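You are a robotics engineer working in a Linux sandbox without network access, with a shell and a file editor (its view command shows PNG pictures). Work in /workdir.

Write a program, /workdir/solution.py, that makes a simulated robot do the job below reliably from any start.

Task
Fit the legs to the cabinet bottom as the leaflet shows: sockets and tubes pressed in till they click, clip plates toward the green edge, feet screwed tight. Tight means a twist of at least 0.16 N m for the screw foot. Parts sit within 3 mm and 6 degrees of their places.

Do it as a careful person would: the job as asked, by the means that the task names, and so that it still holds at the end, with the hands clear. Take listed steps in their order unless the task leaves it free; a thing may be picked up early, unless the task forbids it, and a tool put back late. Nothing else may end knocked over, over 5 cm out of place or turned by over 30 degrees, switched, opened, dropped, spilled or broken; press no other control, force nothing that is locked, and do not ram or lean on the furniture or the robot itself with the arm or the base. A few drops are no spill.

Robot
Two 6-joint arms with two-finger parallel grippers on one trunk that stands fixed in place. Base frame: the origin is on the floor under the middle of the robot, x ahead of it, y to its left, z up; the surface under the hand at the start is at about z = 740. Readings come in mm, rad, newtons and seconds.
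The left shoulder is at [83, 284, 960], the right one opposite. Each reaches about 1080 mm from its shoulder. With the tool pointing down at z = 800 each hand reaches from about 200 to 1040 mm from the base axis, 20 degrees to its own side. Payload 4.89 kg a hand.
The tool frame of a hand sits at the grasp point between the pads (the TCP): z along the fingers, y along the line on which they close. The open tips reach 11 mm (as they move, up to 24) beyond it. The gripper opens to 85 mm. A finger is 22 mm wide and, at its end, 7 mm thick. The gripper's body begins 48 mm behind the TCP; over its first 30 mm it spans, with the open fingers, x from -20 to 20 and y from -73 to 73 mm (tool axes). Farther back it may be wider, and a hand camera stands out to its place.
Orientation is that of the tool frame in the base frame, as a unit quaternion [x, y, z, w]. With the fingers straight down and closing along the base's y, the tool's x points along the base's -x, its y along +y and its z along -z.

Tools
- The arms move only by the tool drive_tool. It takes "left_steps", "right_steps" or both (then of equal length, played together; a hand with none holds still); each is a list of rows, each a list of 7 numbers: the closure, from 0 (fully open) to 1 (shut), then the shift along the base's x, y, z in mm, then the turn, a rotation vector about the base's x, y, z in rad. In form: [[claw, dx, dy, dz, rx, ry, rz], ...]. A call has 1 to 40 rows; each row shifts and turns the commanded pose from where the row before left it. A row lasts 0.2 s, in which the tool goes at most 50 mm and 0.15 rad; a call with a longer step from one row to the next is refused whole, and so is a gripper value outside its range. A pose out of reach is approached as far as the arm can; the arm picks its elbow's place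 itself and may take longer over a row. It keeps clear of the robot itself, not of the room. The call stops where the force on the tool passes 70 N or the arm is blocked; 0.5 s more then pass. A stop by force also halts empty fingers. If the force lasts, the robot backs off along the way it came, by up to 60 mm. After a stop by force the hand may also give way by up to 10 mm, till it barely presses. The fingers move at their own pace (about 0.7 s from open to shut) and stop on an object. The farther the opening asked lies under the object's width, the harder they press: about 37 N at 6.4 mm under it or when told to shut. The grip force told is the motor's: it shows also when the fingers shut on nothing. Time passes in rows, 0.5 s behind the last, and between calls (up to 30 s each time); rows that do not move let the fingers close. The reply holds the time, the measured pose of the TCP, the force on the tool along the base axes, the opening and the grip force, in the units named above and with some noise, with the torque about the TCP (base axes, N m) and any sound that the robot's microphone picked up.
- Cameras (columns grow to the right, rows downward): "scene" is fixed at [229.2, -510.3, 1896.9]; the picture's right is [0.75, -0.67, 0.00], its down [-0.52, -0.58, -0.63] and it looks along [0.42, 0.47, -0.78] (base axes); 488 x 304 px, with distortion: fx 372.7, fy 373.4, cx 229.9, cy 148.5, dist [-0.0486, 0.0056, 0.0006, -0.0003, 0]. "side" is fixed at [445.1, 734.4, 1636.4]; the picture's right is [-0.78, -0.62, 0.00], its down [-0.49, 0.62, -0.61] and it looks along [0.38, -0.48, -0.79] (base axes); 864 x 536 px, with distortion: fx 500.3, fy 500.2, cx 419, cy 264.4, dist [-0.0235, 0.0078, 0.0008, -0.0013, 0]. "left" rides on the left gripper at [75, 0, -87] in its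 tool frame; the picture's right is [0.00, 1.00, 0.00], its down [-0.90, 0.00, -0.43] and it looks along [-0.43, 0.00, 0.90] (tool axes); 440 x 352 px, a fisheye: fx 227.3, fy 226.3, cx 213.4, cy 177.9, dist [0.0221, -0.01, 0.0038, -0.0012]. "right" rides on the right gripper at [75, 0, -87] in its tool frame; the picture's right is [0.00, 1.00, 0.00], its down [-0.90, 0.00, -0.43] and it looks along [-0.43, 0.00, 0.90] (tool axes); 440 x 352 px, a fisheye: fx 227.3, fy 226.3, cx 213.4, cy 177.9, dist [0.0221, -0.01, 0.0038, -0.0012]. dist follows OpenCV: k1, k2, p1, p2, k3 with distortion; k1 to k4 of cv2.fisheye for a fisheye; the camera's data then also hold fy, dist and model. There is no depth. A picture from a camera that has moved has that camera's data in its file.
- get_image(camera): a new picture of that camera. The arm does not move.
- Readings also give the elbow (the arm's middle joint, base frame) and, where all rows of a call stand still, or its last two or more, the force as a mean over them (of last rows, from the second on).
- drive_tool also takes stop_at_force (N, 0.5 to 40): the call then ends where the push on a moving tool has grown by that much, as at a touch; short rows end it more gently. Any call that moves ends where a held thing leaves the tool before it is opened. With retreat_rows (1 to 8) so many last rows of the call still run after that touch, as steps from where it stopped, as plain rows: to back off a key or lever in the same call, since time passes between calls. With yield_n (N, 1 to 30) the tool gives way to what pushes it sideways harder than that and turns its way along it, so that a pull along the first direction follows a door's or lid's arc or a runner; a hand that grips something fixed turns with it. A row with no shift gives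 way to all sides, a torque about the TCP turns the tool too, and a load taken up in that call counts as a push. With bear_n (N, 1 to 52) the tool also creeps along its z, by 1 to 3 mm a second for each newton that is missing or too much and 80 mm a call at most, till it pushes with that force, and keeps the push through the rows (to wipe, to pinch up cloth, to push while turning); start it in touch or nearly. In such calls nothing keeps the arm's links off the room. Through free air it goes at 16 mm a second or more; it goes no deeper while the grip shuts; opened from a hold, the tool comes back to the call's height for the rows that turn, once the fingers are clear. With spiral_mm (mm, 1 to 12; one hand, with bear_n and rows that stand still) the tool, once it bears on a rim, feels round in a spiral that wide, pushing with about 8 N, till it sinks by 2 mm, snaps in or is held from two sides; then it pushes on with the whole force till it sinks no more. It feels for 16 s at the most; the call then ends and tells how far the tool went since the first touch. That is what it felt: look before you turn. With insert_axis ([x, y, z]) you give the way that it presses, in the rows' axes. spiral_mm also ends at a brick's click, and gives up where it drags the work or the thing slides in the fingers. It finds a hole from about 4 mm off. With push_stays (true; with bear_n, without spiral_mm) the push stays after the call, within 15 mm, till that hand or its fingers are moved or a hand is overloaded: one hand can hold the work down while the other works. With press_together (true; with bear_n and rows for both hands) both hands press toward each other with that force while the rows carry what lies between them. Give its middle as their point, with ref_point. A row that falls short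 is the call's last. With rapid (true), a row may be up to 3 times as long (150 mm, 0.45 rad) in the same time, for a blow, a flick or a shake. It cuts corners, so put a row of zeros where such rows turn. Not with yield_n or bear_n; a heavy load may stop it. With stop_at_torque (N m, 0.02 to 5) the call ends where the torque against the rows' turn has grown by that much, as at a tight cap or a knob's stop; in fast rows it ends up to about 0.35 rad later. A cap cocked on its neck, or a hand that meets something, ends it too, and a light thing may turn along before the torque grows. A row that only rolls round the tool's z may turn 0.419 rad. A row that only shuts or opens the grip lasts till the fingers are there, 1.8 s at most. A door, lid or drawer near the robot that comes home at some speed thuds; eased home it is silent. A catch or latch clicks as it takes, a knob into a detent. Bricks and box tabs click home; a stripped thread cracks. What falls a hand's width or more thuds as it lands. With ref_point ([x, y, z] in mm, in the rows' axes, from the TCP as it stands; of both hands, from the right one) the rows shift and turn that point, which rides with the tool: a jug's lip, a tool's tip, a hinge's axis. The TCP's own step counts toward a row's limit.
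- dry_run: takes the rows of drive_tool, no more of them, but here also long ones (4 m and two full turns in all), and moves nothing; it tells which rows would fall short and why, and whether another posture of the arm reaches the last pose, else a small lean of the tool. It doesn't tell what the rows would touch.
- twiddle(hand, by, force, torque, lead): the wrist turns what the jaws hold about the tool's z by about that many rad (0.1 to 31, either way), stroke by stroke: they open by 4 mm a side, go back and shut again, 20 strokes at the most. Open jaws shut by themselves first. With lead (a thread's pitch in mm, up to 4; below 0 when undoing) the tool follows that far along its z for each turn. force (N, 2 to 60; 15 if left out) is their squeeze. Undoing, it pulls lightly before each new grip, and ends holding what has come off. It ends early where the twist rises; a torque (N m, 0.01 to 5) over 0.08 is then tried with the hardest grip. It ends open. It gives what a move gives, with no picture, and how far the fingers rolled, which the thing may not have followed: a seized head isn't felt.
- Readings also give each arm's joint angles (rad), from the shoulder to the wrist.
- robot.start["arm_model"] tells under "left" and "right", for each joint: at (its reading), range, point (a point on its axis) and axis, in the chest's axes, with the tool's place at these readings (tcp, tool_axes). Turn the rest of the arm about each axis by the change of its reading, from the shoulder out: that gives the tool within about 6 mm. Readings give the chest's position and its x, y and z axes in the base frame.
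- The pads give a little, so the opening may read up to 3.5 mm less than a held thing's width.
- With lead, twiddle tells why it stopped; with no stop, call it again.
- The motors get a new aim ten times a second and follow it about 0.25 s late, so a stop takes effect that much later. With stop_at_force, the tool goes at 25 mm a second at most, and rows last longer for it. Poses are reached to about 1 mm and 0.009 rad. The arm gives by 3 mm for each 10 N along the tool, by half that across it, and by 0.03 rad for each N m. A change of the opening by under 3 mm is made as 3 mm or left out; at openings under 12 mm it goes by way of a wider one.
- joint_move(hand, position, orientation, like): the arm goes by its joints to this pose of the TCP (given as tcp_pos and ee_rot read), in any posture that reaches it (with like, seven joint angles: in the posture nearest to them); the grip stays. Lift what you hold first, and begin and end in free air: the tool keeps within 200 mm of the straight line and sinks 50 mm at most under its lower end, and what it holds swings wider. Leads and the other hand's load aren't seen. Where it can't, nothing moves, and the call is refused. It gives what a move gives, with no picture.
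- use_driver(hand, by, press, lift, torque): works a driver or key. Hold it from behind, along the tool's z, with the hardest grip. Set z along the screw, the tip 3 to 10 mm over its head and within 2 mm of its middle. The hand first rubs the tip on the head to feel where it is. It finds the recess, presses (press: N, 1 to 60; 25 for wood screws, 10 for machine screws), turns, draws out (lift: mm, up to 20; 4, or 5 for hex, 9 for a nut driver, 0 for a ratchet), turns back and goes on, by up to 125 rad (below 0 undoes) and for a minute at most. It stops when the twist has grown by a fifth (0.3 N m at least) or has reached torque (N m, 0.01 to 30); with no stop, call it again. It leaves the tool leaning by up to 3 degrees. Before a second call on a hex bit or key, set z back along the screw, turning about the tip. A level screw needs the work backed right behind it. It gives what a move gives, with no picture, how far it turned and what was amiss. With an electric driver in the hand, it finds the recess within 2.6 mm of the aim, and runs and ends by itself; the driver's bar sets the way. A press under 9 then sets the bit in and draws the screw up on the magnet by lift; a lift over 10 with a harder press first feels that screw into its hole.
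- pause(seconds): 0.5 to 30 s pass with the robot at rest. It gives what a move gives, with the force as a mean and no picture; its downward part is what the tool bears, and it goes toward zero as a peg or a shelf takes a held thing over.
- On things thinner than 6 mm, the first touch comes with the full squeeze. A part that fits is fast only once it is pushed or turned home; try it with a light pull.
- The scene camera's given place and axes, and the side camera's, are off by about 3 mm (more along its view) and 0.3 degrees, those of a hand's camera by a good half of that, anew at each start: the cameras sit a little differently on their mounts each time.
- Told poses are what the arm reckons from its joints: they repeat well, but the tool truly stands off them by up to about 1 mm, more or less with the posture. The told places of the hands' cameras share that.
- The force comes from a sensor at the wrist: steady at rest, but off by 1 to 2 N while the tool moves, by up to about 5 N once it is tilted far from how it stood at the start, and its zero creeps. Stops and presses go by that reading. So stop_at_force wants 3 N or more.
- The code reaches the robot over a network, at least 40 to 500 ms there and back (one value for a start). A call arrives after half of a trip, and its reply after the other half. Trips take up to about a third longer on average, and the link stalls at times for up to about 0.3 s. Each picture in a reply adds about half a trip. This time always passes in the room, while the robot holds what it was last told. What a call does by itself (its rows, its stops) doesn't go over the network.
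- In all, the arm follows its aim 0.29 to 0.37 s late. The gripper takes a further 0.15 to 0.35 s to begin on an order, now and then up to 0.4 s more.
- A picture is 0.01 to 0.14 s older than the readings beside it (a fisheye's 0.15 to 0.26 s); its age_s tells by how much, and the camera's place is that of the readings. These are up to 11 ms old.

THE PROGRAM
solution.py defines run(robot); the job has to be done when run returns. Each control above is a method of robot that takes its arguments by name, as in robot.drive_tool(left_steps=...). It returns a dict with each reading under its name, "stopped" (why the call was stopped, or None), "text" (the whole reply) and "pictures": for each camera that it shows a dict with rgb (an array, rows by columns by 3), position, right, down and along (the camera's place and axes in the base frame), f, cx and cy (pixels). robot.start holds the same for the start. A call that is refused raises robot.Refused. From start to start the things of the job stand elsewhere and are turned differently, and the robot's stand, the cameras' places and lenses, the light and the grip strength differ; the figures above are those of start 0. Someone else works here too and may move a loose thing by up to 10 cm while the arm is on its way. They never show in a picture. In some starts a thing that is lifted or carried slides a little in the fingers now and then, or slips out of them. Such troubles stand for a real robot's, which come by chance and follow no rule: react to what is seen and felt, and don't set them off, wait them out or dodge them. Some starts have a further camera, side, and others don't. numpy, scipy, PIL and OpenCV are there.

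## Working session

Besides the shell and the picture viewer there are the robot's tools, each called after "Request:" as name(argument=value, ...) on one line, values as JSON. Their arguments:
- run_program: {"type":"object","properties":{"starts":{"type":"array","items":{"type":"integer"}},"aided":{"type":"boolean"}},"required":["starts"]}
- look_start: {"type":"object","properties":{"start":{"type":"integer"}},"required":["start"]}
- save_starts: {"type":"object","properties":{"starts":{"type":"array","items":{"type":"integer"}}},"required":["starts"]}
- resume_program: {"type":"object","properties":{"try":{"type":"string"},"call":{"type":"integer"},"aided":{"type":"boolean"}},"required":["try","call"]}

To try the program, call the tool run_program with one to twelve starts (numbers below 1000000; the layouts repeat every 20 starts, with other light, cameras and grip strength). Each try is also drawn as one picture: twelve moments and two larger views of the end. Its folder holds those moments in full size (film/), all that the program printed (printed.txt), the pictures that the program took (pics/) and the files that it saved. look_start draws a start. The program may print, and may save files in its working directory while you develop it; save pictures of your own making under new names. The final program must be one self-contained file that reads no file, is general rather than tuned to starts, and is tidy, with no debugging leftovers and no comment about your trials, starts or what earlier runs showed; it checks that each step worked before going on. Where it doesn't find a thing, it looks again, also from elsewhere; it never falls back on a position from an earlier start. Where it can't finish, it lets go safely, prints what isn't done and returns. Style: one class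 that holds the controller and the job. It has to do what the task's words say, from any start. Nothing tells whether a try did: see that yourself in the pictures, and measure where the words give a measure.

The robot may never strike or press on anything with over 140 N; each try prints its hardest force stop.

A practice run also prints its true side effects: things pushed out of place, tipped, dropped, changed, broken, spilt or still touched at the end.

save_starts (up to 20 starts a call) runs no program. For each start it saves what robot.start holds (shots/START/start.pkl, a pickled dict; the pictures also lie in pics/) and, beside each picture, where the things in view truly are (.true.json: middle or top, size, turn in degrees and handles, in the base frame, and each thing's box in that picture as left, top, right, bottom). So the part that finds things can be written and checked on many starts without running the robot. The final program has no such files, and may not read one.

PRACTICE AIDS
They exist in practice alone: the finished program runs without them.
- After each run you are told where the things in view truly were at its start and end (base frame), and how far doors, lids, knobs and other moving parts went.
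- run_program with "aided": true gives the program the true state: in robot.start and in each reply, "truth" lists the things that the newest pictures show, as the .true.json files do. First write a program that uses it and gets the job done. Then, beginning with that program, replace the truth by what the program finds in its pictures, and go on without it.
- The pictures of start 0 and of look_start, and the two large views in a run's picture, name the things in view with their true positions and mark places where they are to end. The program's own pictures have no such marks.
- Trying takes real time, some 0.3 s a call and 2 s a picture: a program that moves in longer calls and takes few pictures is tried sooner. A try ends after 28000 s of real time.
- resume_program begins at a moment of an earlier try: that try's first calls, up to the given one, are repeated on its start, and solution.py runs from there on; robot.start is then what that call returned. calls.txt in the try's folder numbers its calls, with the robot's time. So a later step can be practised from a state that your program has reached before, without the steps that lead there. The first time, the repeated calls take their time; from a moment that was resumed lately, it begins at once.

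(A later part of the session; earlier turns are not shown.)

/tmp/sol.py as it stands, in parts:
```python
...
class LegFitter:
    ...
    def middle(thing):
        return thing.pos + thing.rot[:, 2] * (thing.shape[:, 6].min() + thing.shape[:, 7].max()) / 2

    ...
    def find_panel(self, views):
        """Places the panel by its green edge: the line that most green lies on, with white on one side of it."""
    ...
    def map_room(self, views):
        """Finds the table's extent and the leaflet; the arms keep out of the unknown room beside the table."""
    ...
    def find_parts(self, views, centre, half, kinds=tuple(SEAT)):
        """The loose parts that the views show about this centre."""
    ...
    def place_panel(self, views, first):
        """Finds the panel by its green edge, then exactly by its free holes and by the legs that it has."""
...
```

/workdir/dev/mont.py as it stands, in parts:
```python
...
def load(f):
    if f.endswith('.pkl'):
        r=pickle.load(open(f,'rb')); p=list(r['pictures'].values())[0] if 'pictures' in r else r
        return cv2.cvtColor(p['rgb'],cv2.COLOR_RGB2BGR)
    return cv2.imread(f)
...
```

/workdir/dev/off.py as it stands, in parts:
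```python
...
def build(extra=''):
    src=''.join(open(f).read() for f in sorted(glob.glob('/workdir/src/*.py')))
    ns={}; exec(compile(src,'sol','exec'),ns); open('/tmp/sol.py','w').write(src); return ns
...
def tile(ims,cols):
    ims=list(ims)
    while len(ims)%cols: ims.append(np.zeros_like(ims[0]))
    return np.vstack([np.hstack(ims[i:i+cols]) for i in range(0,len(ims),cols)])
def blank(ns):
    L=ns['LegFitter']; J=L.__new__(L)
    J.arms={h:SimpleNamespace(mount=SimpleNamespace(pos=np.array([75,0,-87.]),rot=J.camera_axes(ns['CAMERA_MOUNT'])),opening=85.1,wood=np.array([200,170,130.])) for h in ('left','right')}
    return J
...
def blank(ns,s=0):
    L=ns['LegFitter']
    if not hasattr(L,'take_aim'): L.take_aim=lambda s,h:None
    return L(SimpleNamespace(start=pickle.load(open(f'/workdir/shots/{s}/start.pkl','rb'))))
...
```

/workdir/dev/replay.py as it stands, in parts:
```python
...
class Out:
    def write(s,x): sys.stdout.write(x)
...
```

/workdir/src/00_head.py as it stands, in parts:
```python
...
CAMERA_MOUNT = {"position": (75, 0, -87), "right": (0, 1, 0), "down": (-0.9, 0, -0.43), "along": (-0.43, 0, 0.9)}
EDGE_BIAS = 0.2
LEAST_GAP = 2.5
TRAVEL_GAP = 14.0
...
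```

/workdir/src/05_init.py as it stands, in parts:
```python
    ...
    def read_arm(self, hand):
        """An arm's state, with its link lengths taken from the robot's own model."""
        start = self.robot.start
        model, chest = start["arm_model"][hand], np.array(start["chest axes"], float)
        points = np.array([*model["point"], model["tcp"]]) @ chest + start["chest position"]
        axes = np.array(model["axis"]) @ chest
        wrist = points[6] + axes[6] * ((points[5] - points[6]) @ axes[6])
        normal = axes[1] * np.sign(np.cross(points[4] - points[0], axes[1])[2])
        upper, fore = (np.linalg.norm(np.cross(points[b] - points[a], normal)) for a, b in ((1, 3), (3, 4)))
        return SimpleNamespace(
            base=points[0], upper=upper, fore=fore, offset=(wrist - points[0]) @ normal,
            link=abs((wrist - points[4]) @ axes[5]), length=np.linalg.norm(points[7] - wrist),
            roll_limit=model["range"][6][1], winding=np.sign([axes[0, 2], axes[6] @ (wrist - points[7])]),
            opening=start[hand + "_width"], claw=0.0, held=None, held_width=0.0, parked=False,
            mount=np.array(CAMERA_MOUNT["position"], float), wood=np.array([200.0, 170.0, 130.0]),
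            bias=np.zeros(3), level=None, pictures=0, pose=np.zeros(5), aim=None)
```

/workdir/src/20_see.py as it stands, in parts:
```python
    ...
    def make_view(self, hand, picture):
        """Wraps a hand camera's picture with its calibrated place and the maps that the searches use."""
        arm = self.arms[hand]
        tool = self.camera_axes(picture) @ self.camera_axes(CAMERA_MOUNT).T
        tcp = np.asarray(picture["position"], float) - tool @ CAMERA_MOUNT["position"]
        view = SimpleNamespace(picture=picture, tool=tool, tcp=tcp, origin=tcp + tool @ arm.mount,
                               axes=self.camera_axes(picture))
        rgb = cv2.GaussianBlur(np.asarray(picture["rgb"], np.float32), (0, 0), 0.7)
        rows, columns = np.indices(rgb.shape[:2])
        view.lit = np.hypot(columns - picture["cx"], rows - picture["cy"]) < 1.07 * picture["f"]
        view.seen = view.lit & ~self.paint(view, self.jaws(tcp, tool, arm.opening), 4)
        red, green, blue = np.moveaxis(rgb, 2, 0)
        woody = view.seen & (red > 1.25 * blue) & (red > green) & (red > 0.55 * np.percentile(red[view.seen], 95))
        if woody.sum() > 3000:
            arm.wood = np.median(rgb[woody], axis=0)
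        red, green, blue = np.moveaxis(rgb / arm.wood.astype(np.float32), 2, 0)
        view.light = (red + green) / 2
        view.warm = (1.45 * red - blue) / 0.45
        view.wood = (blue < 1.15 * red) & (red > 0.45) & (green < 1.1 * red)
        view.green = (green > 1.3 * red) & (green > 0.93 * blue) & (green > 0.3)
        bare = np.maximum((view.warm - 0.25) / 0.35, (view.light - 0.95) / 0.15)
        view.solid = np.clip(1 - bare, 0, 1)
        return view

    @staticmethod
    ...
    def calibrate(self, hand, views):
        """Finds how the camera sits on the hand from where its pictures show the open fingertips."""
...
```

View /tmp/a.png

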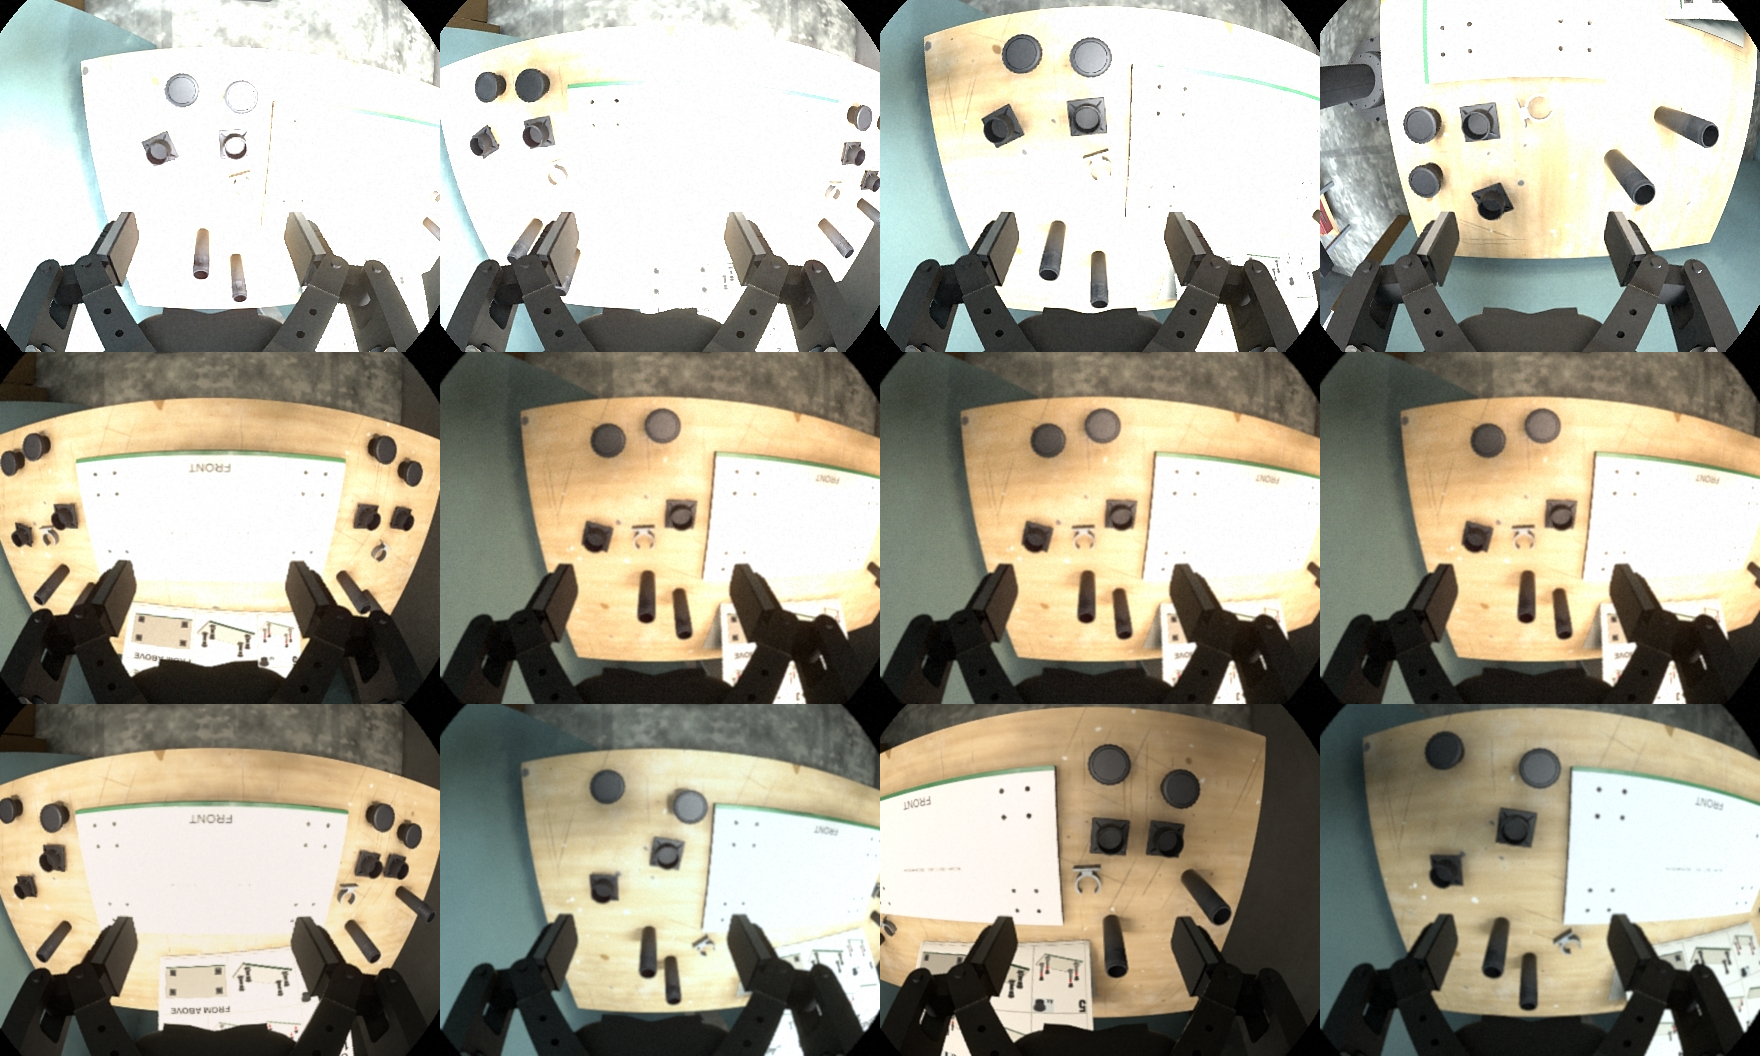

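```bash
cd /workdir && for r in 016 017 018 019; do echo "== $r"; wc -l runs/${r}_start22/calls.log; done; grep -n "W \[" runs/016_start22/calls.log | awk '{ $1=""; print }' | uniq -c | cut -c1-160 | head -20; cat dev/track.py | head -30
```

```text
== 016
97 runs/016_start22/calls.log
== 017
== 018
== 019
      5  W [('clip', 706, 360, 797, -90), ('clip', 708, -20, 797, -90), ('pane', 794, 171, 749, -90)]
     12  W [('clip', 708, 361, 797, -90), ('clip', 709, -19, 797, -90), ('pane', 796, 171, 749, -90)]
      3  W [('clip', 708, 361, 797, -90), ('clip', 709, -20, 797, -90), ('pane', 796, 171, 749, -90)]
     16  W [('clip', 708, 361, 797, -90), ('clip', 709, -20, 797, -90), ('pane', 795, 171, 749, -90)]
      7  W [('clip', 708, 361, 797, -90), ('clip', 709, -20, 797, -90)]
      1  W [('clip', 708, 361, 797, -90), ('clip', 709, -20, 797, -90), ('pane', 795, 171, 749, -90)]
import sys,glob,pickle
last={}
for f in sorted(glob.glob(sys.argv[1]+'/look*.pkl')):
    T=pickle.load(open(f,'rb'))['truth']
    for q in T:
        if sys.argv[2] in q['name']:
            v=(tuple(q['centre']),q['yaw'],q.get('tilt'))
            if v not in last: print(f[-8:-4],q['name'],v); last[v]=1wc: runs/017_start22/calls.log: No such file or directory
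wc: runs/018_start22/calls.log: No such file or directory
wc: runs/019_start22/calls.log: No such file or directory
```

```bash
cd /workdir && cat > /tmp/e2.py <<'EOF'
import sys,pickle,glob,re
import numpy as np
for s in (22,23,28,31,32,27,29,30):
    last={}; out=[]
    log=open(f'/workdir/runs/015_start{s}/calls.log').read().split('\n')
    ev=[(int(l.split()[0]),' '.join(l.split()[1:5])) for l in log if re.match(r'^\d+ (SET |PICK)',l)]
    for f in sorted(glob.glob(f'/workdir/runs/015_start{s}/look*.pkl')):
        d=pickle.load(open(f,'rb')); n=int(f[-8:-4])
        for q in d['truth']:
            if 'clip' in q['name'] and 790<q['centre'][2]<802 and q['tilt']<3:
                k='L' if q['centre'][1]>175 else 'R'
                if k not in last or abs(last[k]-q['yaw'])>0.9:
                    e=[x for x in ev if x[0]<n]
                    out.append(f"{n} {k} {q['yaw']+90:.0f} after [{e[-1][1] if e else ''}]"); last[k]=q['yaw']
    print(s, '; '.join(out))
EOF
python3 /tmp/e2.py
```

```text
22 257 L 0 after [SET clip front left]; 272 R 17 after [PICK clip right w]; 297 R 0 after [SET clip front right]; 355 R 8 after [SET foot rear left]
23 251 L 1 after [SET clip front left]; 273 R 0 after [SET clip front right]; 417 R 5 after [SET foot front left]; 518 L 4 after [PICK foot right w]; 518 R 4 after [PICK foot right w]
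28 225 L 0 after [SET clip front left]; 262 R 0 after [SET clip front right]; 415 L 4 after [SET foot front left]; 517 R 7 after [SET foot rear right]; 537 L 3 after [SET foot front right]; 574 L 4 after [SET foot front right]
31 246 L 2 after [SET clip front left]; 261 R 18 after [PICK clip right w]; 289 L 1 after [SET clip front right]; 320 R 1 after [SET clip front right]
32 260 L 0 after [SET clip front left]; 272 R 17 after [PICK clip right w]; 297 R 0 after [SET clip front right]; 318 L 1 after [SET foot rear left]; 433 L 0 after [SET foot rear right]; 509 L 4 after [SET foot rear right]; 600 R 1 after [SET foot front right]
27 217 L 0 after [SET clip front left]; 229 R 16 after [PICK clip right w]; 329 R 17 after [PICK clip right w]; 633 R 18 after [PICK clip right w]; 835 R 17 after [PICK clip right w]
29 490 L 0 after [SET clip front left]
30 366 L 0 after [SET clip front left]
```

```bash
cd /workdir && cp -r src /tmp/src_before && python3 - <<'EOF'
import re
p='src/20_see.py'; s=open(p).read()
old=s[s.index("        red, green, blue = np.moveaxis(rgb, 2, 0)\n        woody"):s.index("        view.green =")]
new='''        red, green, blue = np.moveaxis(rgb, 2, 0)
        white = np.percentile(red[view.seen], 99)
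        woody = view.seen & (red > 1.25 * blue) & (red > green) & (red > 0.5 * white)
        unclipped, level = woody & (red < 0.96 * white), 0.9 * white
        if unclipped.sum() > 3000:
            arm.tint = np.median(rgb[unclipped] / red[unclipped, None], axis=0)
            level = min(level, np.median(red[woody]))
        view.wood = (red > 0.96 * white) & (blue < 0.88 * red)
        red, green, blue = np.moveaxis(rgb / np.float32(level * arm.tint), 2, 0)
        view.light = (red + green) / 2
        view.warm = (1.45 * red - blue) / 0.45
        view.wood |= (blue < 1.15 * red) & (red > 0.45) & (green < 1.1 * red)
'''
s=s.replace(old,new); open(p,'w').write(s)
p='src/05_init.py'; s=open(p).read()
s=s.replace("wood=np.array([200.0, 170.0, 130.0])","tint=np.array(WOOD_TINT)"); open(p,'w').write(s)
p='src/00_head.py'; s=open(p).read()
s=s.replace("EDGE_BIAS = 0.2\n","WOOD_TINT = (1.0, 0.85, 0.65)\nEDGE_BIAS = 0.2\n"); open(p,'w').write(s)
EOF
cat >> dev/off.py <<'EOF'

def state(ns,f):
    d=pickle.load(open(f,'rb')); J=blank(ns)
    for h in J.arms:
        for k,v in vars(d['arms'][h]).items(): setattr(J.arms[h],k,v)
    J.panel,J.loose,J.legs,J.table,J.walls,J.stands,J.table_span=[d[k] for k in('panel','loose','legs','table','walls','stands','span')]
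    for t in J.loose+[a.held for a in J.arms.values() if a.held is not None]: t.shape=np.array(ns['SHAPES'][t.kind],float)
    J.truth=d['truth']; return J,d['hand'],J.make_view(d['hand'],d['picture'])
def looks(run): return sorted(glob.glob(f'/workdir/runs/{run}/look*.pkl'))
def first(ns,run):
    """first look and first survey replayed; returns J, views, truth"""
    F=looks(run); J=blank(ns); D=[pickle.load(open(f,'rb')) for f in F[:12]]
    V=[J.make_view(d['hand'],d['picture']) for d in D[:2]]
    J.ok=J.find_panel(V)
    if not J.ok: return J,V,[]
    J.map_room(V); J.span0=J.table_span.copy(); J.stands0=list(J.stands); J.dbg0=J.dbg
    if len(D)<12: return J,V,[]
    V=[]
    for h,dd in (('left',D[2:7]),('right',D[7:12])):
        J.calibrate(h,[J.make_view(h,d['picture']) for d in dd]); V+=[J.make_view(h,d['picture']) for d in dd]
    J.place_panel(V,True); J.table=J.panel.pos[2]-18; J.map_room(V)
    return J,V,merged(D[2:])
def merged(D):
    T=[]
    for d in D[::-1]:
        for q in d['truth']:
            if not any(q['name']==o['name'] and np.linalg.norm(np.subtract(q['centre'],o['centre']))<6 for o in T): T.append(q)
    return [q for q in T if any(k in q['name'] for k in ('socket','tube','clip','foot'))]
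def compare(J,found,T,tol=5):
    miss=[];left=list(found);errs=[]
    for q in T:
        c=[p for p in left if p.kind in q['name']]
        d=[np.linalg.norm(J.middle(p)+(p.rot@[-6.7,0,0] if p.kind=='clip' else 0)-q['centre']) for p in c]
        if d and min(d)<tol:
            p=c[int(np.argmin(d))]; left=[x for x in left if x is not p]; errs.append((p.kind,round(min(d),1),round(p.share,2),q['tilt'],round(float(np.degrees(np.arccos(np.clip(p.rot[2,2],-1,1)))))))
        else: miss.append((q['name'].split()[-1],q['centre'],q['tilt']))
    return errs,miss,[(p.kind,J.middle(p).round().tolist(),round(p.share,2),round(float(np.degrees(np.arccos(np.clip(p.rot[2,2],-1,1)))))) for p in left]
EOF
cat > /tmp/e3.py <<'EOF'
import sys; sys.path.insert(0,'/workdir/dev')
from off import *
ns=build(); ims=[]
for run in [f'015_start{s}' for s in range(21,33)]+[f'020_start{s}' for s in (41,42,43,44,47,48)]:
    J,V,T=first(ns,run)
    if not J.ok: print(run,'NO PANEL'); continue
    msg=f"{run} span0 {J.span0.round().ravel()} st {[(s.pos[:2].round().tolist(),round(s.shape[0,4]*2)) for s in J.stands0]}"
    ims.append((J.dbg0[1]*120+J.dbg0[0]*255).astype(np.uint8))
    if T:
        t=time.time(); found=J.find_parts(V,J.panel.pos,(450,650)); e,m,x=compare(J,found,T)
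        msg+=f"\n     span {J.table_span.round().ravel()} st {[(s.pos[:2].round().tolist(),round(s.shape[0,4]*2)) for s in J.stands]} n {len(e)} maxerr {max(a[1] for a in e)} minshare {[min([a[2] for a in e if a[0]==k],default=0) for k in ns['SEAT']]} miss {m} extra {x} {time.time()-t:.1f}s"
    print(msg,flush=True)
cv2.imwrite('/tmp/a.png',tile(ims,5))
EOF
python3 /tmp/e3.py
```

```text
015_start21 span0 [ 566. -423. 1241.  772.] st [([974.0, 340.0], 805)]
     span [ 568. -420. 1268.  775.] st [([975.0, 210.0], 433)] n 14 maxerr 1.9 minshare [0.79, 0.63, 0.6, 0.81] miss [] extra [] 2.4s
015_start22 span0 [ 568. -423. 1238.  767.] st [([1019.0, 357.0], 540)]
     span [ 568. -420. 1268.  770.] st [([1014.0, 262.0], 427)] n 14 maxerr 2.7 minshare [0.74, 0.73, 0.55, 0.78] miss [] extra [] 2.5s
015_start23 span0 [ 567. -426. 1237.  774.] st [([990.0, 392.0], 560)]
     span [ 569. -421. 1284.  774.] st [([1001.0, 269.0], 434)] n 14 maxerr 1.9 minshare [0.81, 0.75, 0.55, 0.88] miss [] extra [] 2.5s
015_start24 span0 [ 568. -424. 1238.  761.] st [([943.0, 286.0], 599)]
     span [ 569. -420. 1269.  770.] st [([1095.0, 267.0], 428)] n 14 maxerr 2.8 minshare [0.71, 0.71, 0.56, 0.71] miss [] extra [] 2.7s
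015_start25 span0 [ 568. -421. 1248.  774.] st [([980.0, 259.0], 533)]
015_start26 span0 [ 568. -421. 1053.  767.] st [([938.0, 199.0], 706)]
     span [ 568. -421. 1263.  769.] st [([1033.0, 154.0], 499)] n 11 maxerr 2.8 minshare [0.65, 0.67, 0.49, 0.65] miss [('clip', [822.0, -122.0, 749.0], 0), ('socket', [741.0, -141.0, 760.0], 0), ('foot', [655.0, -134.0, 760.0], 0)] extra [] 2.3s
015_start27 span0 [ 568. -419. 1243.  776.] st [([998.0, 348.0], 577)]
     span [ 569. -420. 1274.  775.] st [([1026.0, 155.0], 300)] n 14 maxerr 2.3 minshare [0.85, 0.76, 0.5, 0.82] miss [] extra [] 2.5s
015_start28 span0 [ 568. -422. 1238.  768.] st [([1008.0, 408.0], 562)]
     span [ 568. -420. 1268.  775.] st [([1002.0, 282.0], 433)] n 14 maxerr 1.7 minshare [0.72, 0.69, 0.53, 0.75] miss [] extra [] 2.6s
015_start29 span0 [ 567. -421. 1247.  769.] st [([994.0, 139.0], 480)]
     span [ 569. -426. 1269.  774.] st [([1008.0, 129.0], 432)] n 14 maxerr 2.6 minshare [0.72, 0.7, 0.43, 0.71] miss [] extra [] 2.7s
015_start30 span0 [ 567. -425. 1247.  775.] st [([987.0, 82.0], 462)]
     span [ 574. -421. 1269.  769.] st [([990.0, 64.0], 432)] n 14 maxerr 1.5 minshare [0.88, 0.76, 0.65, 0.85] miss [] extra [] 2.8s
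015_start31 span0 [ 575. -424. 1245.  761.] st [([988.0, 321.0], 663)]
     span [ 570. -421. 1270.  774.] st [([1054.0, 264.0], 442)] n 14 maxerr 2.8 minshare [0.66, 0.68, 0.47, 0.64] miss [] extra [] 2.7s
015_start32 span0 [ 568. -424. 1238.  771.] st [([984.0, 364.0], 567)]
     span [ 569. -420. 1269.  770.] st [([998.0, 237.0], 433)] n 14 maxerr 2.0 minshare [0.76, 0.76, 0.6, 0.8] miss [] extra [] 2.9s
020_start41 span0 [ 568. -422. 1238.  768.] st [([984.0, 348.0], 642)]
     span [ 569. -421. 1269.  774.] st [([978.0, 209.0], 433)] n 14 maxerr 2.0 minshare [0.78, 0.62, 0.5, 0.8] miss [] extra [] 2.8s
020_start42 span0 [ 572. -422. 1237.  768.] st [([930.0, 330.0], 552)]
     span [ 568. -420. 1263.  770.] st [([1014.0, 265.0], 432)] n 14 maxerr 2.4 minshare [0.62, 0.71, 0.49, 0.69] miss [] extra [] 3.0s
020_start43 span0 [ 567. -420. 1237.  775.] st [([997.0, 383.0], 563)]
     span [ 568. -421. 1308.  774.] st [] n 14 maxerr 2.6 minshare [0.87, 0.8, 0.6, 0.86] miss [] extra [] 2.9s
020_start44 span0 [ 568. -424. 1238.  766.] st [([1053.0, 364.0], 547)]
     span [ 569. -426. 1269.  769.] st [([1089.0, 232.0], 317)] n 14 maxerr 1.6 minshare [0.64, 0.72, 0.47, 0.65] miss [] extra [] 2.8s
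020_start47 span0 [ 568. -418. 1243.  772.] st [([995.0, 347.0], 567)]
     span [ 574. -420. 1269.  770.] st [([1019.0, 225.0], 428)] n 14 maxerr 3.7 minshare [0.83, 0.71, 0.53, 0.78] miss [] extra [] 2.9s
020_start48 span0 [ 567. -431. 1232.  764.] st [([993.0, 396.0], 531)]
     span [ 568. -420. 1268.  770.] st [([1001.0, 280.0], 431)] n 14 maxerr 4.1 minshare [0.55, 0.58, 0.36, 0.49] miss [] extra [] 2.7s
```

View /tmp/a.png

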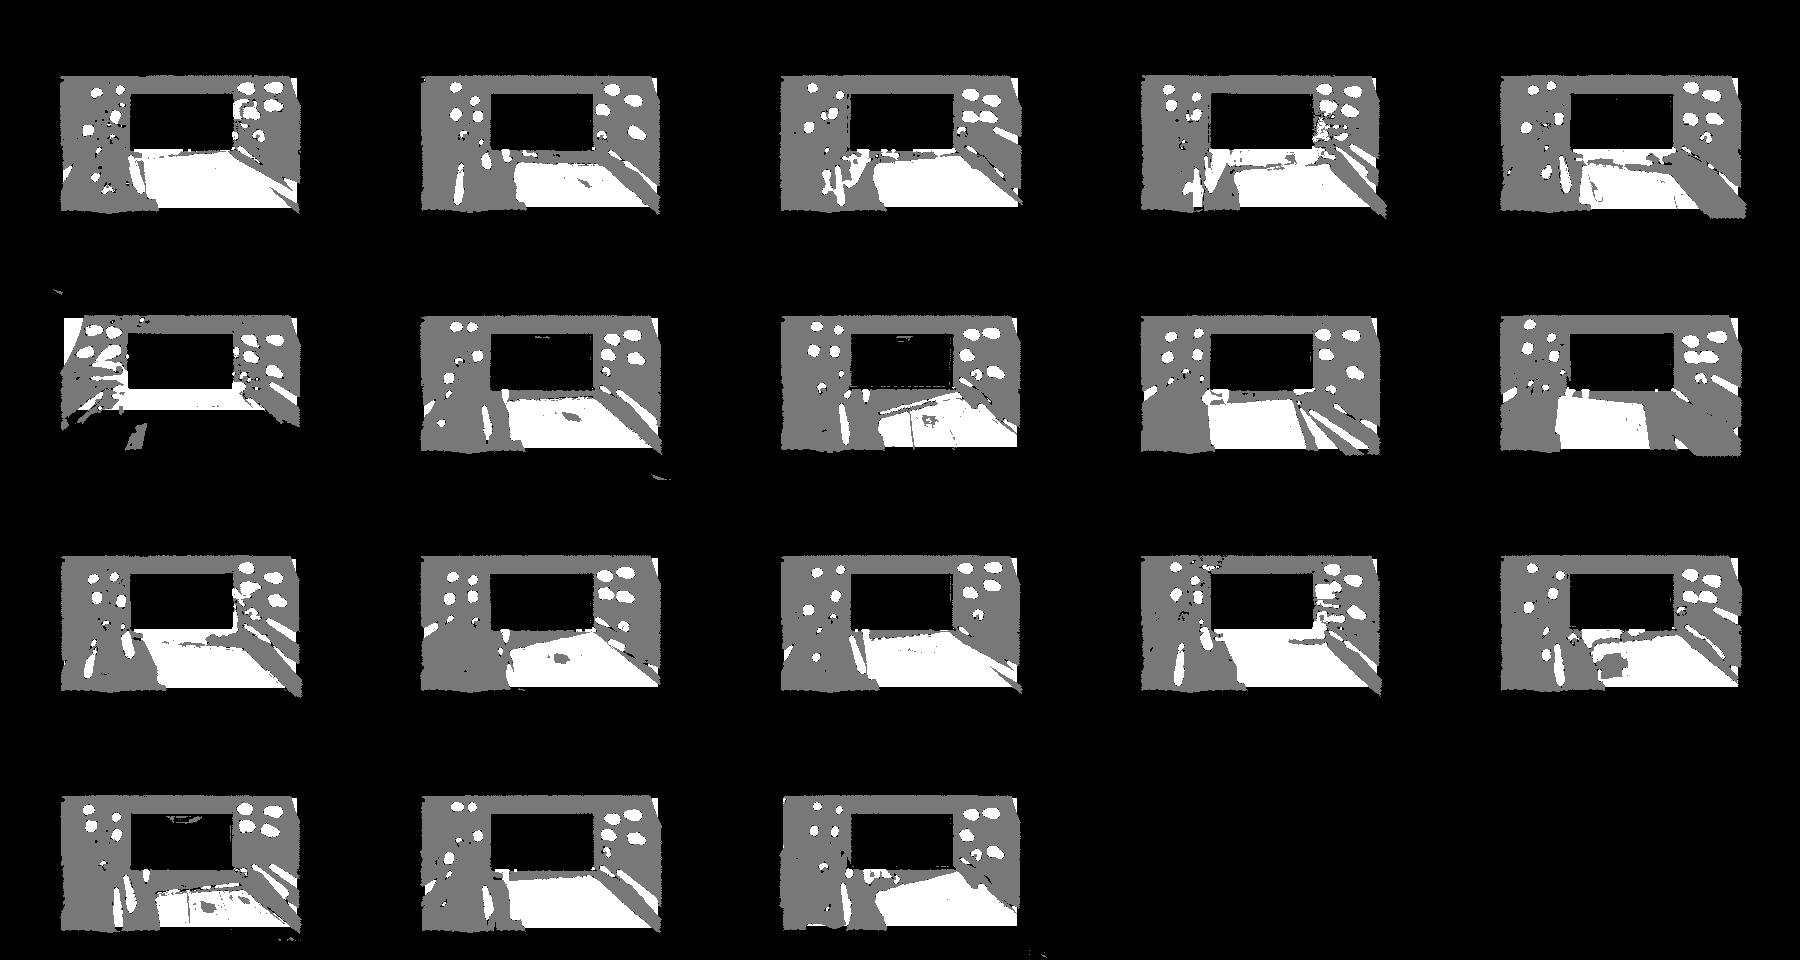

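```bash
cd /workdir && cat > /tmp/e4.py <<'EOF'
import sys; sys.path.insert(0,'/workdir/dev')
from off import *
ns=build(); ims=[]; P=[]
for run in ['015_start26','015_start27','020_start43','020_start44']:
    J,V,T=first(ns,run)
    ims.append(cv2.cvtColor((J.dbg[1]*120+J.dbg[0]*255).astype(np.uint8),cv2.COLOR_GRAY2BGR))
    for i in (0,3,5):
        v=V[i]; im=v.picture['rgb'][...,::-1].copy(); im[v.wood&v.seen]=im[v.wood&v.seen]*[.6,1,.6]
        ims.append(cv2.resize(im,(360,288))[:240] if 0 else cv2.resize(im,(360,288)))
    ims[-4]=cv2.resize(ims[-4],(360,288))
cv2.imwrite('/tmp/a.png',tile(ims,4))
print(set(q['name'] for q in pickle.load(open(looks('020_start43')[0],'rb'))['truth']))
EOF
python3 /tmp/e4.py
```

```text
{'cabinet bottom panel', 'screw foot', 'kickboard clip', 'leg tube', 'peg socket'}
```

View /tmp/a.png

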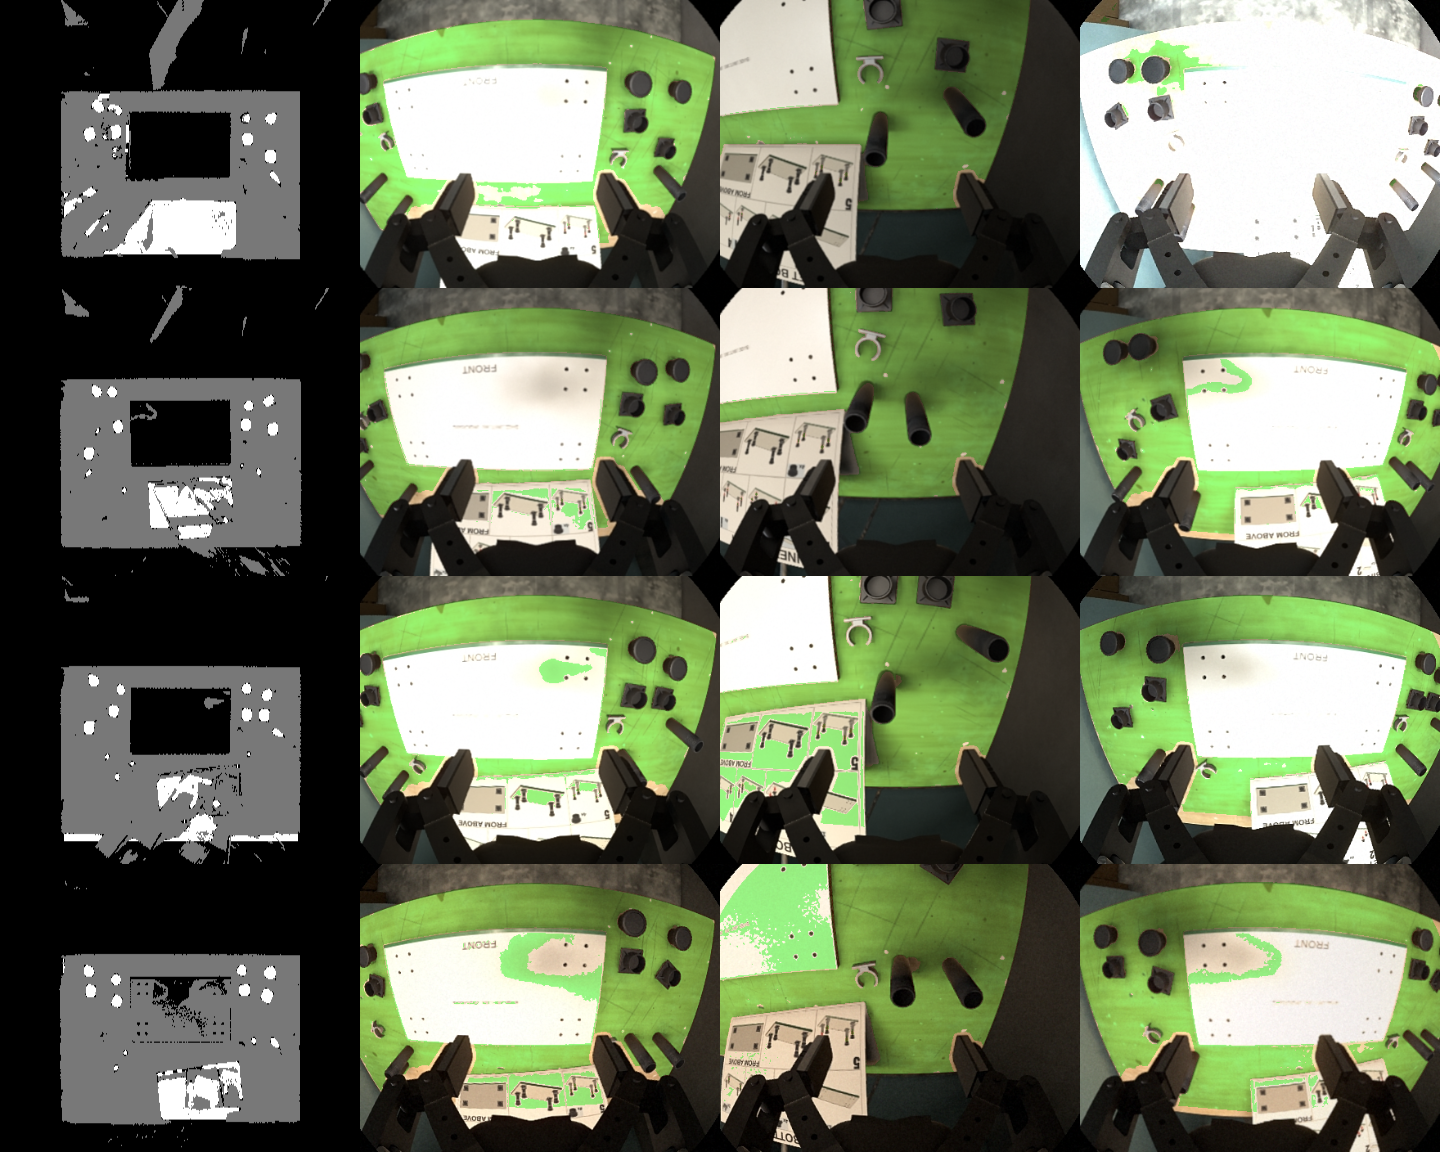

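```bash
cd /workdir && python3 - <<'EOF'
p='src/20_see.py'; s=open(p).read()
old=s[s.index("        unclipped, level = woody"):s.index("        view.green =")]
new='''        clipped, level = red > 0.96 * white, 0.9 * white
        if (woody & ~clipped).sum() > 3000:
            arm.tint = np.median(rgb[woody & ~clipped] / red[woody & ~clipped, None], axis=0)
            level = min(level, np.median(red[woody]))
        red, green, blue = np.moveaxis(rgb / np.float32(level * arm.tint), 2, 0)
        view.light = (red + green) / 2
        view.warm = (1.45 * red - blue) / 0.45
        view.wood = np.where(clipped, blue < 1.08 * green, (blue < 1.15 * red) & (red > 0.45) & (green < 1.1 * red))
'''
s=s.replace(old,new); open(p,'w').write(s)
EOF
cat > /tmp/e4.py <<'EOF'
import sys; sys.path.insert(0,'/workdir/dev')
from off import *
ns=build(); ims=[]; P=[]
for run in [f'015_start{s}' for s in range(21,33)]+[f'020_start{s}' for s in (41,42,43,44,47,48)]:
    J,V,T=first(ns,run)
    print(run,J.span0.round().ravel(),J.table_span.round().ravel(),[(s.pos[:2].round().tolist(),round(s.shape[0,4]*2),round(np.degrees(np.arctan2(s.rot[1,0],s.rot[0,0])))) for s in J.stands])
    ims.append((J.dbg[1]*120+J.dbg[0]*255).astype(np.uint8))
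cv2.imwrite('/tmp/a.png',tile(ims,5))
EOF
python3 /tmp/e4.py
```

```text
015_start21 [ 566. -423. 1241.  772.] [ 568. -420. 1268.  775.] [([975.0, 210.0], 433, 6)]
015_start22 [ 568. -423. 1238.  767.] [ 568. -420. 1268.  770.] [([1012.0, 265.0], 431, -1)]
015_start23 [ 567. -426. 1237.  774.] [ 569. -421. 1269.  774.] [([994.0, 269.0], 433, 5)]
015_start24 [ 568. -424. 1101.  761.] [ 569. -420. 1269.  774.] [([1040.0, 270.0], 431, 6)]
015_start25 [ 568. -421. 1248.  774.] [ 568. -421. 1248.  774.] [([938.0, 212.0], 626, 0)]
015_start26 [ 568. -421. 1018.  767.] [ 568. -421. 1263.  769.] [([1031.0, 154.0], 503, 3)]
015_start27 [ 568. -419. 1243.  776.] [ 569. -420. 1274.  775.] [([988.0, 225.0], 429, 3)]
015_start28 [ 568. -422. 1238.  768.] [ 568. -420. 1268.  775.] [([1002.0, 282.0], 433, 15)]
015_start29 [ 567. -421. 1242.  769.] [ 569. -426. 1269.  774.] [([1008.0, 129.0], 432, 5)]
015_start30 [ 567. -425. 1247.  775.] [ 574. -421. 1269.  769.] [([990.0, 64.0], 432, -6)]
015_start31 [ 575. -424. 1245.  761.] [ 570. -421. 1270.  774.] [([1028.0, 269.0], 429, -4)]
015_start32 [ 568. -424. 1238.  771.] [ 569. -420. 1269.  770.] [([996.0, 245.0], 433, 13)]
020_start41 [ 568. -422. 1238.  768.] [ 569. -421. 1269.  774.] [([975.0, 209.0], 433, 6)]
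020_start42 [ 572. -422. 1237.  768.] [ 568. -420. 1263.  770.] [([1014.0, 265.0], 432, -1)]
020_start43 [ 567. -420. 1237.  775.] [ 568. -421. 1268.  774.] [([994.0, 269.0], 434, 5)]
020_start44 [ 568. -424. 1238.  766.] [ 569. -426. 1269.  769.] [([1038.0, 269.0], 431, 7)]
020_start47 [ 568. -418. 1238.  772.] [ 574. -420. 1269.  770.] [([987.0, 225.0], 429, 3)]
020_start48 [ 567. -431. 1232.  764.] [ 568. -420. 1268.  770.] [([1000.0, 280.0], 431, 14)]
```

View /tmp/a.png

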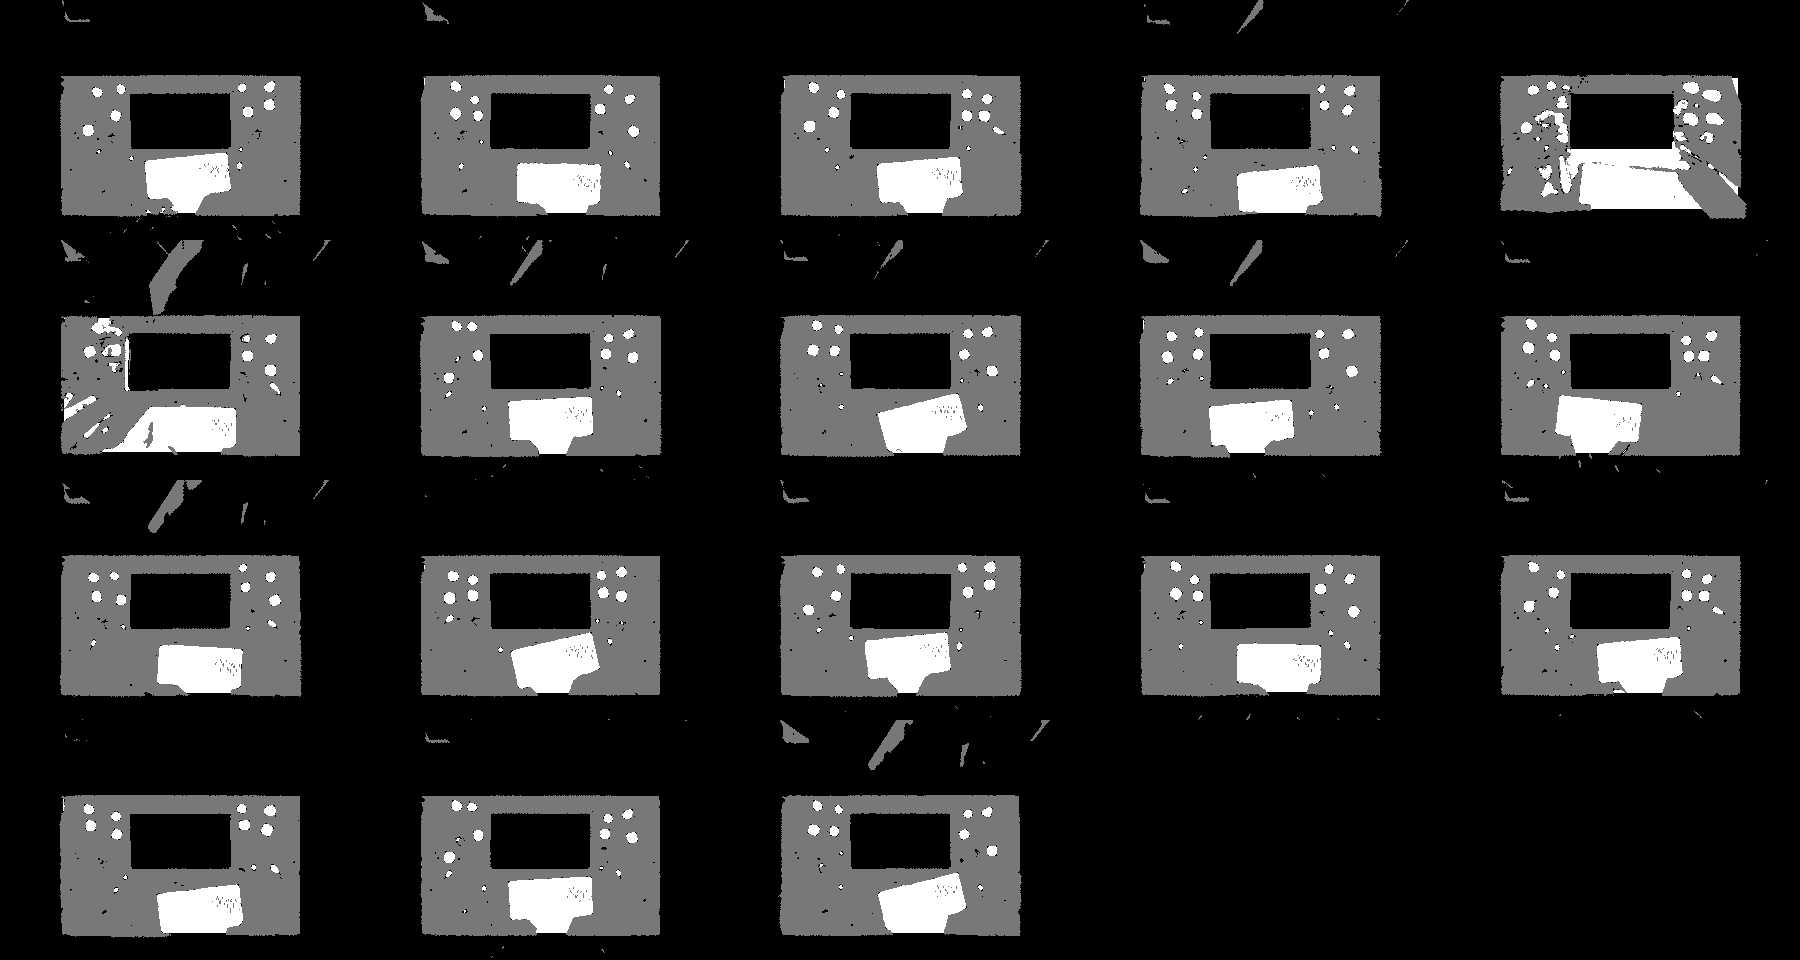

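```bash
cd /workdir && cat >> dev/off.py <<'EOF'
def dropped(ns,s,which):
    F=looks(f'020_start{s}'); F=F[-20:-10] if which==0 else F[-10:]
    J,_,_=state(ns,F[-1]); V=[];D=[]
    for f in F:
        d=pickle.load(open(f,'rb')); J.arms[d['hand']].opening=d['arms'][d['hand']].opening; V.append(J.make_view(d['hand'],d['picture'])); D.append(d)
    J.surveyed=True; J.place_panel(V,False)
    return J,V,merged(D)
EOF
cat > /tmp/e5.py <<'EOF'
import sys; sys.path.insert(0,'/workdir/dev')
from off import *
ns=build(); ims=[]
for s in (41,42,43,44,47,48):
    J,V,T=dropped(ns,s,0)
    t=time.time(); found=J.find_parts(V,J.panel.pos,(450,650)); e,m,x=compare(J,found,T)
    print(s,len(T),J.panel.pos.round(),'ok',[(a[0][0],a[2],a[3]) for a in e],'\n   miss',m,'\n   extra',x,round(time.time()-t,1))
    ims.append(cv2.resize(V[0].picture['rgb'][...,::-1],None,fx=1.45,fy=1.45))
cv2.imwrite('/tmp/a.png',tile(ims,3))
EOF
python3 /tmp/e5.py
```

```text
41 14 [794. 174. 759.] ok [('c', 0.58, 180), ('c', 0.5, 0), ('t', 0.81, 0), ('f', 0.77, 0), ('s', 0.82, 0), ('t', 0.78, 0), ('f', 0.89, 0), ('s', 0.86, 0), ('t', 0.77, 0), ('f', 0.82, 0), ('t', 0.86, 0), ('f', 0.82, 0)] 
   miss [('socket', [677.0, 124.0, 783.0], 105), ('socket', [719.0, 57.0, 783.0], 105)] 
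   extra [] 2.7
42 14 [793. 175. 759.] ok [('c', 0.54, 180), ('c', 0.66, 0), ('s', 0.64, 0), ('t', 0.67, 90), ('f', 0.74, 0), ('s', 0.71, 0), ('t', 0.69, 0), ('f', 0.81, 0), ('s', 0.76, 0), ('t', 0.74, 0), ('f', 0.68, 0), ('s', 0.82, 0), ('t', 0.83, 0), ('f', 0.81, 0)] 
   miss [] 
   extra [] 2.9
43 14 [793. 174. 759.] ok [('s', 0.89, 0), ('t', 0.79, 0), ('f', 0.85, 0), ('s', 0.72, 0), ('t', 0.87, 0), ('f', 0.8, 0), ('s', 0.76, 0), ('t', 0.64, 90), ('f', 0.75, 0), ('t', 0.75, 0), ('f', 0.85, 0)] 
   miss [('clip', [811.0, 255.0, 781.0], 90), ('clip', [757.0, 125.0, 781.0], 90), ('socket', [860.0, -77.0, 775.0], 40)] 
   extra [] 2.9
44 14 [794. 174. 759.] ok [('c', 0.49, 0), ('f', 0.84, 0), ('s', 0.57, 0), ('s', 0.8, 0), ('t', 0.78, 0), ('s', 0.54, 0), ('t', 0.7, 0), ('f', 0.68, 0)] 
   miss [('clip', [774.0, 277.0, 781.0], 90), ('socket', [664.0, 245.0, 778.0], 180), ('tube', [702.0, 292.0, 794.0], 70), ('tube', [762.0, 165.0, 785.0], 80), ('foot', [662.0, -172.0, 765.0], 75), ('foot', [954.0, 404.0, 767.0], 88)] 
   extra [('tube', [764.0, 162.0, 775.0], 0.41, 90)] 2.9
47 14 [794. 175. 760.] ok [('c', 0.54, 0), ('s', 0.65, 0), ('t', 0.73, 90), ('f', 0.73, 0), ('s', 0.81, 0), ('t', 0.87, 0), ('f', 0.82, 0), ('s', 0.86, 0), ('t', 0.77, 0), ('f', 0.84, 0), ('s', 0.88, 0), ('t', 0.85, 0), ('f', 0.79, 0)] 
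   miss [('clip', [638.0, 283.0, 758.0], 157)] 
   extra [] 2.7
48 14 [793. 175. 761.] ok [('c', 0.36, 0), ('c', 0.62, 0), ('s', 0.61, 0), ('t', 0.82, 90), ('f', 0.52, 0), ('s', 0.85, 0), ('t', 0.68, 0), ('s', 0.58, 0), ('t', 0.68, 0), ('f', 0.49, 0), ('s', 0.91, 0), ('t', 0.84, 0), ('f', 0.78, 0)] 
   miss [('foot', [646.0, -103.0, 764.0], 76)] 
   extra [] 2.6
```

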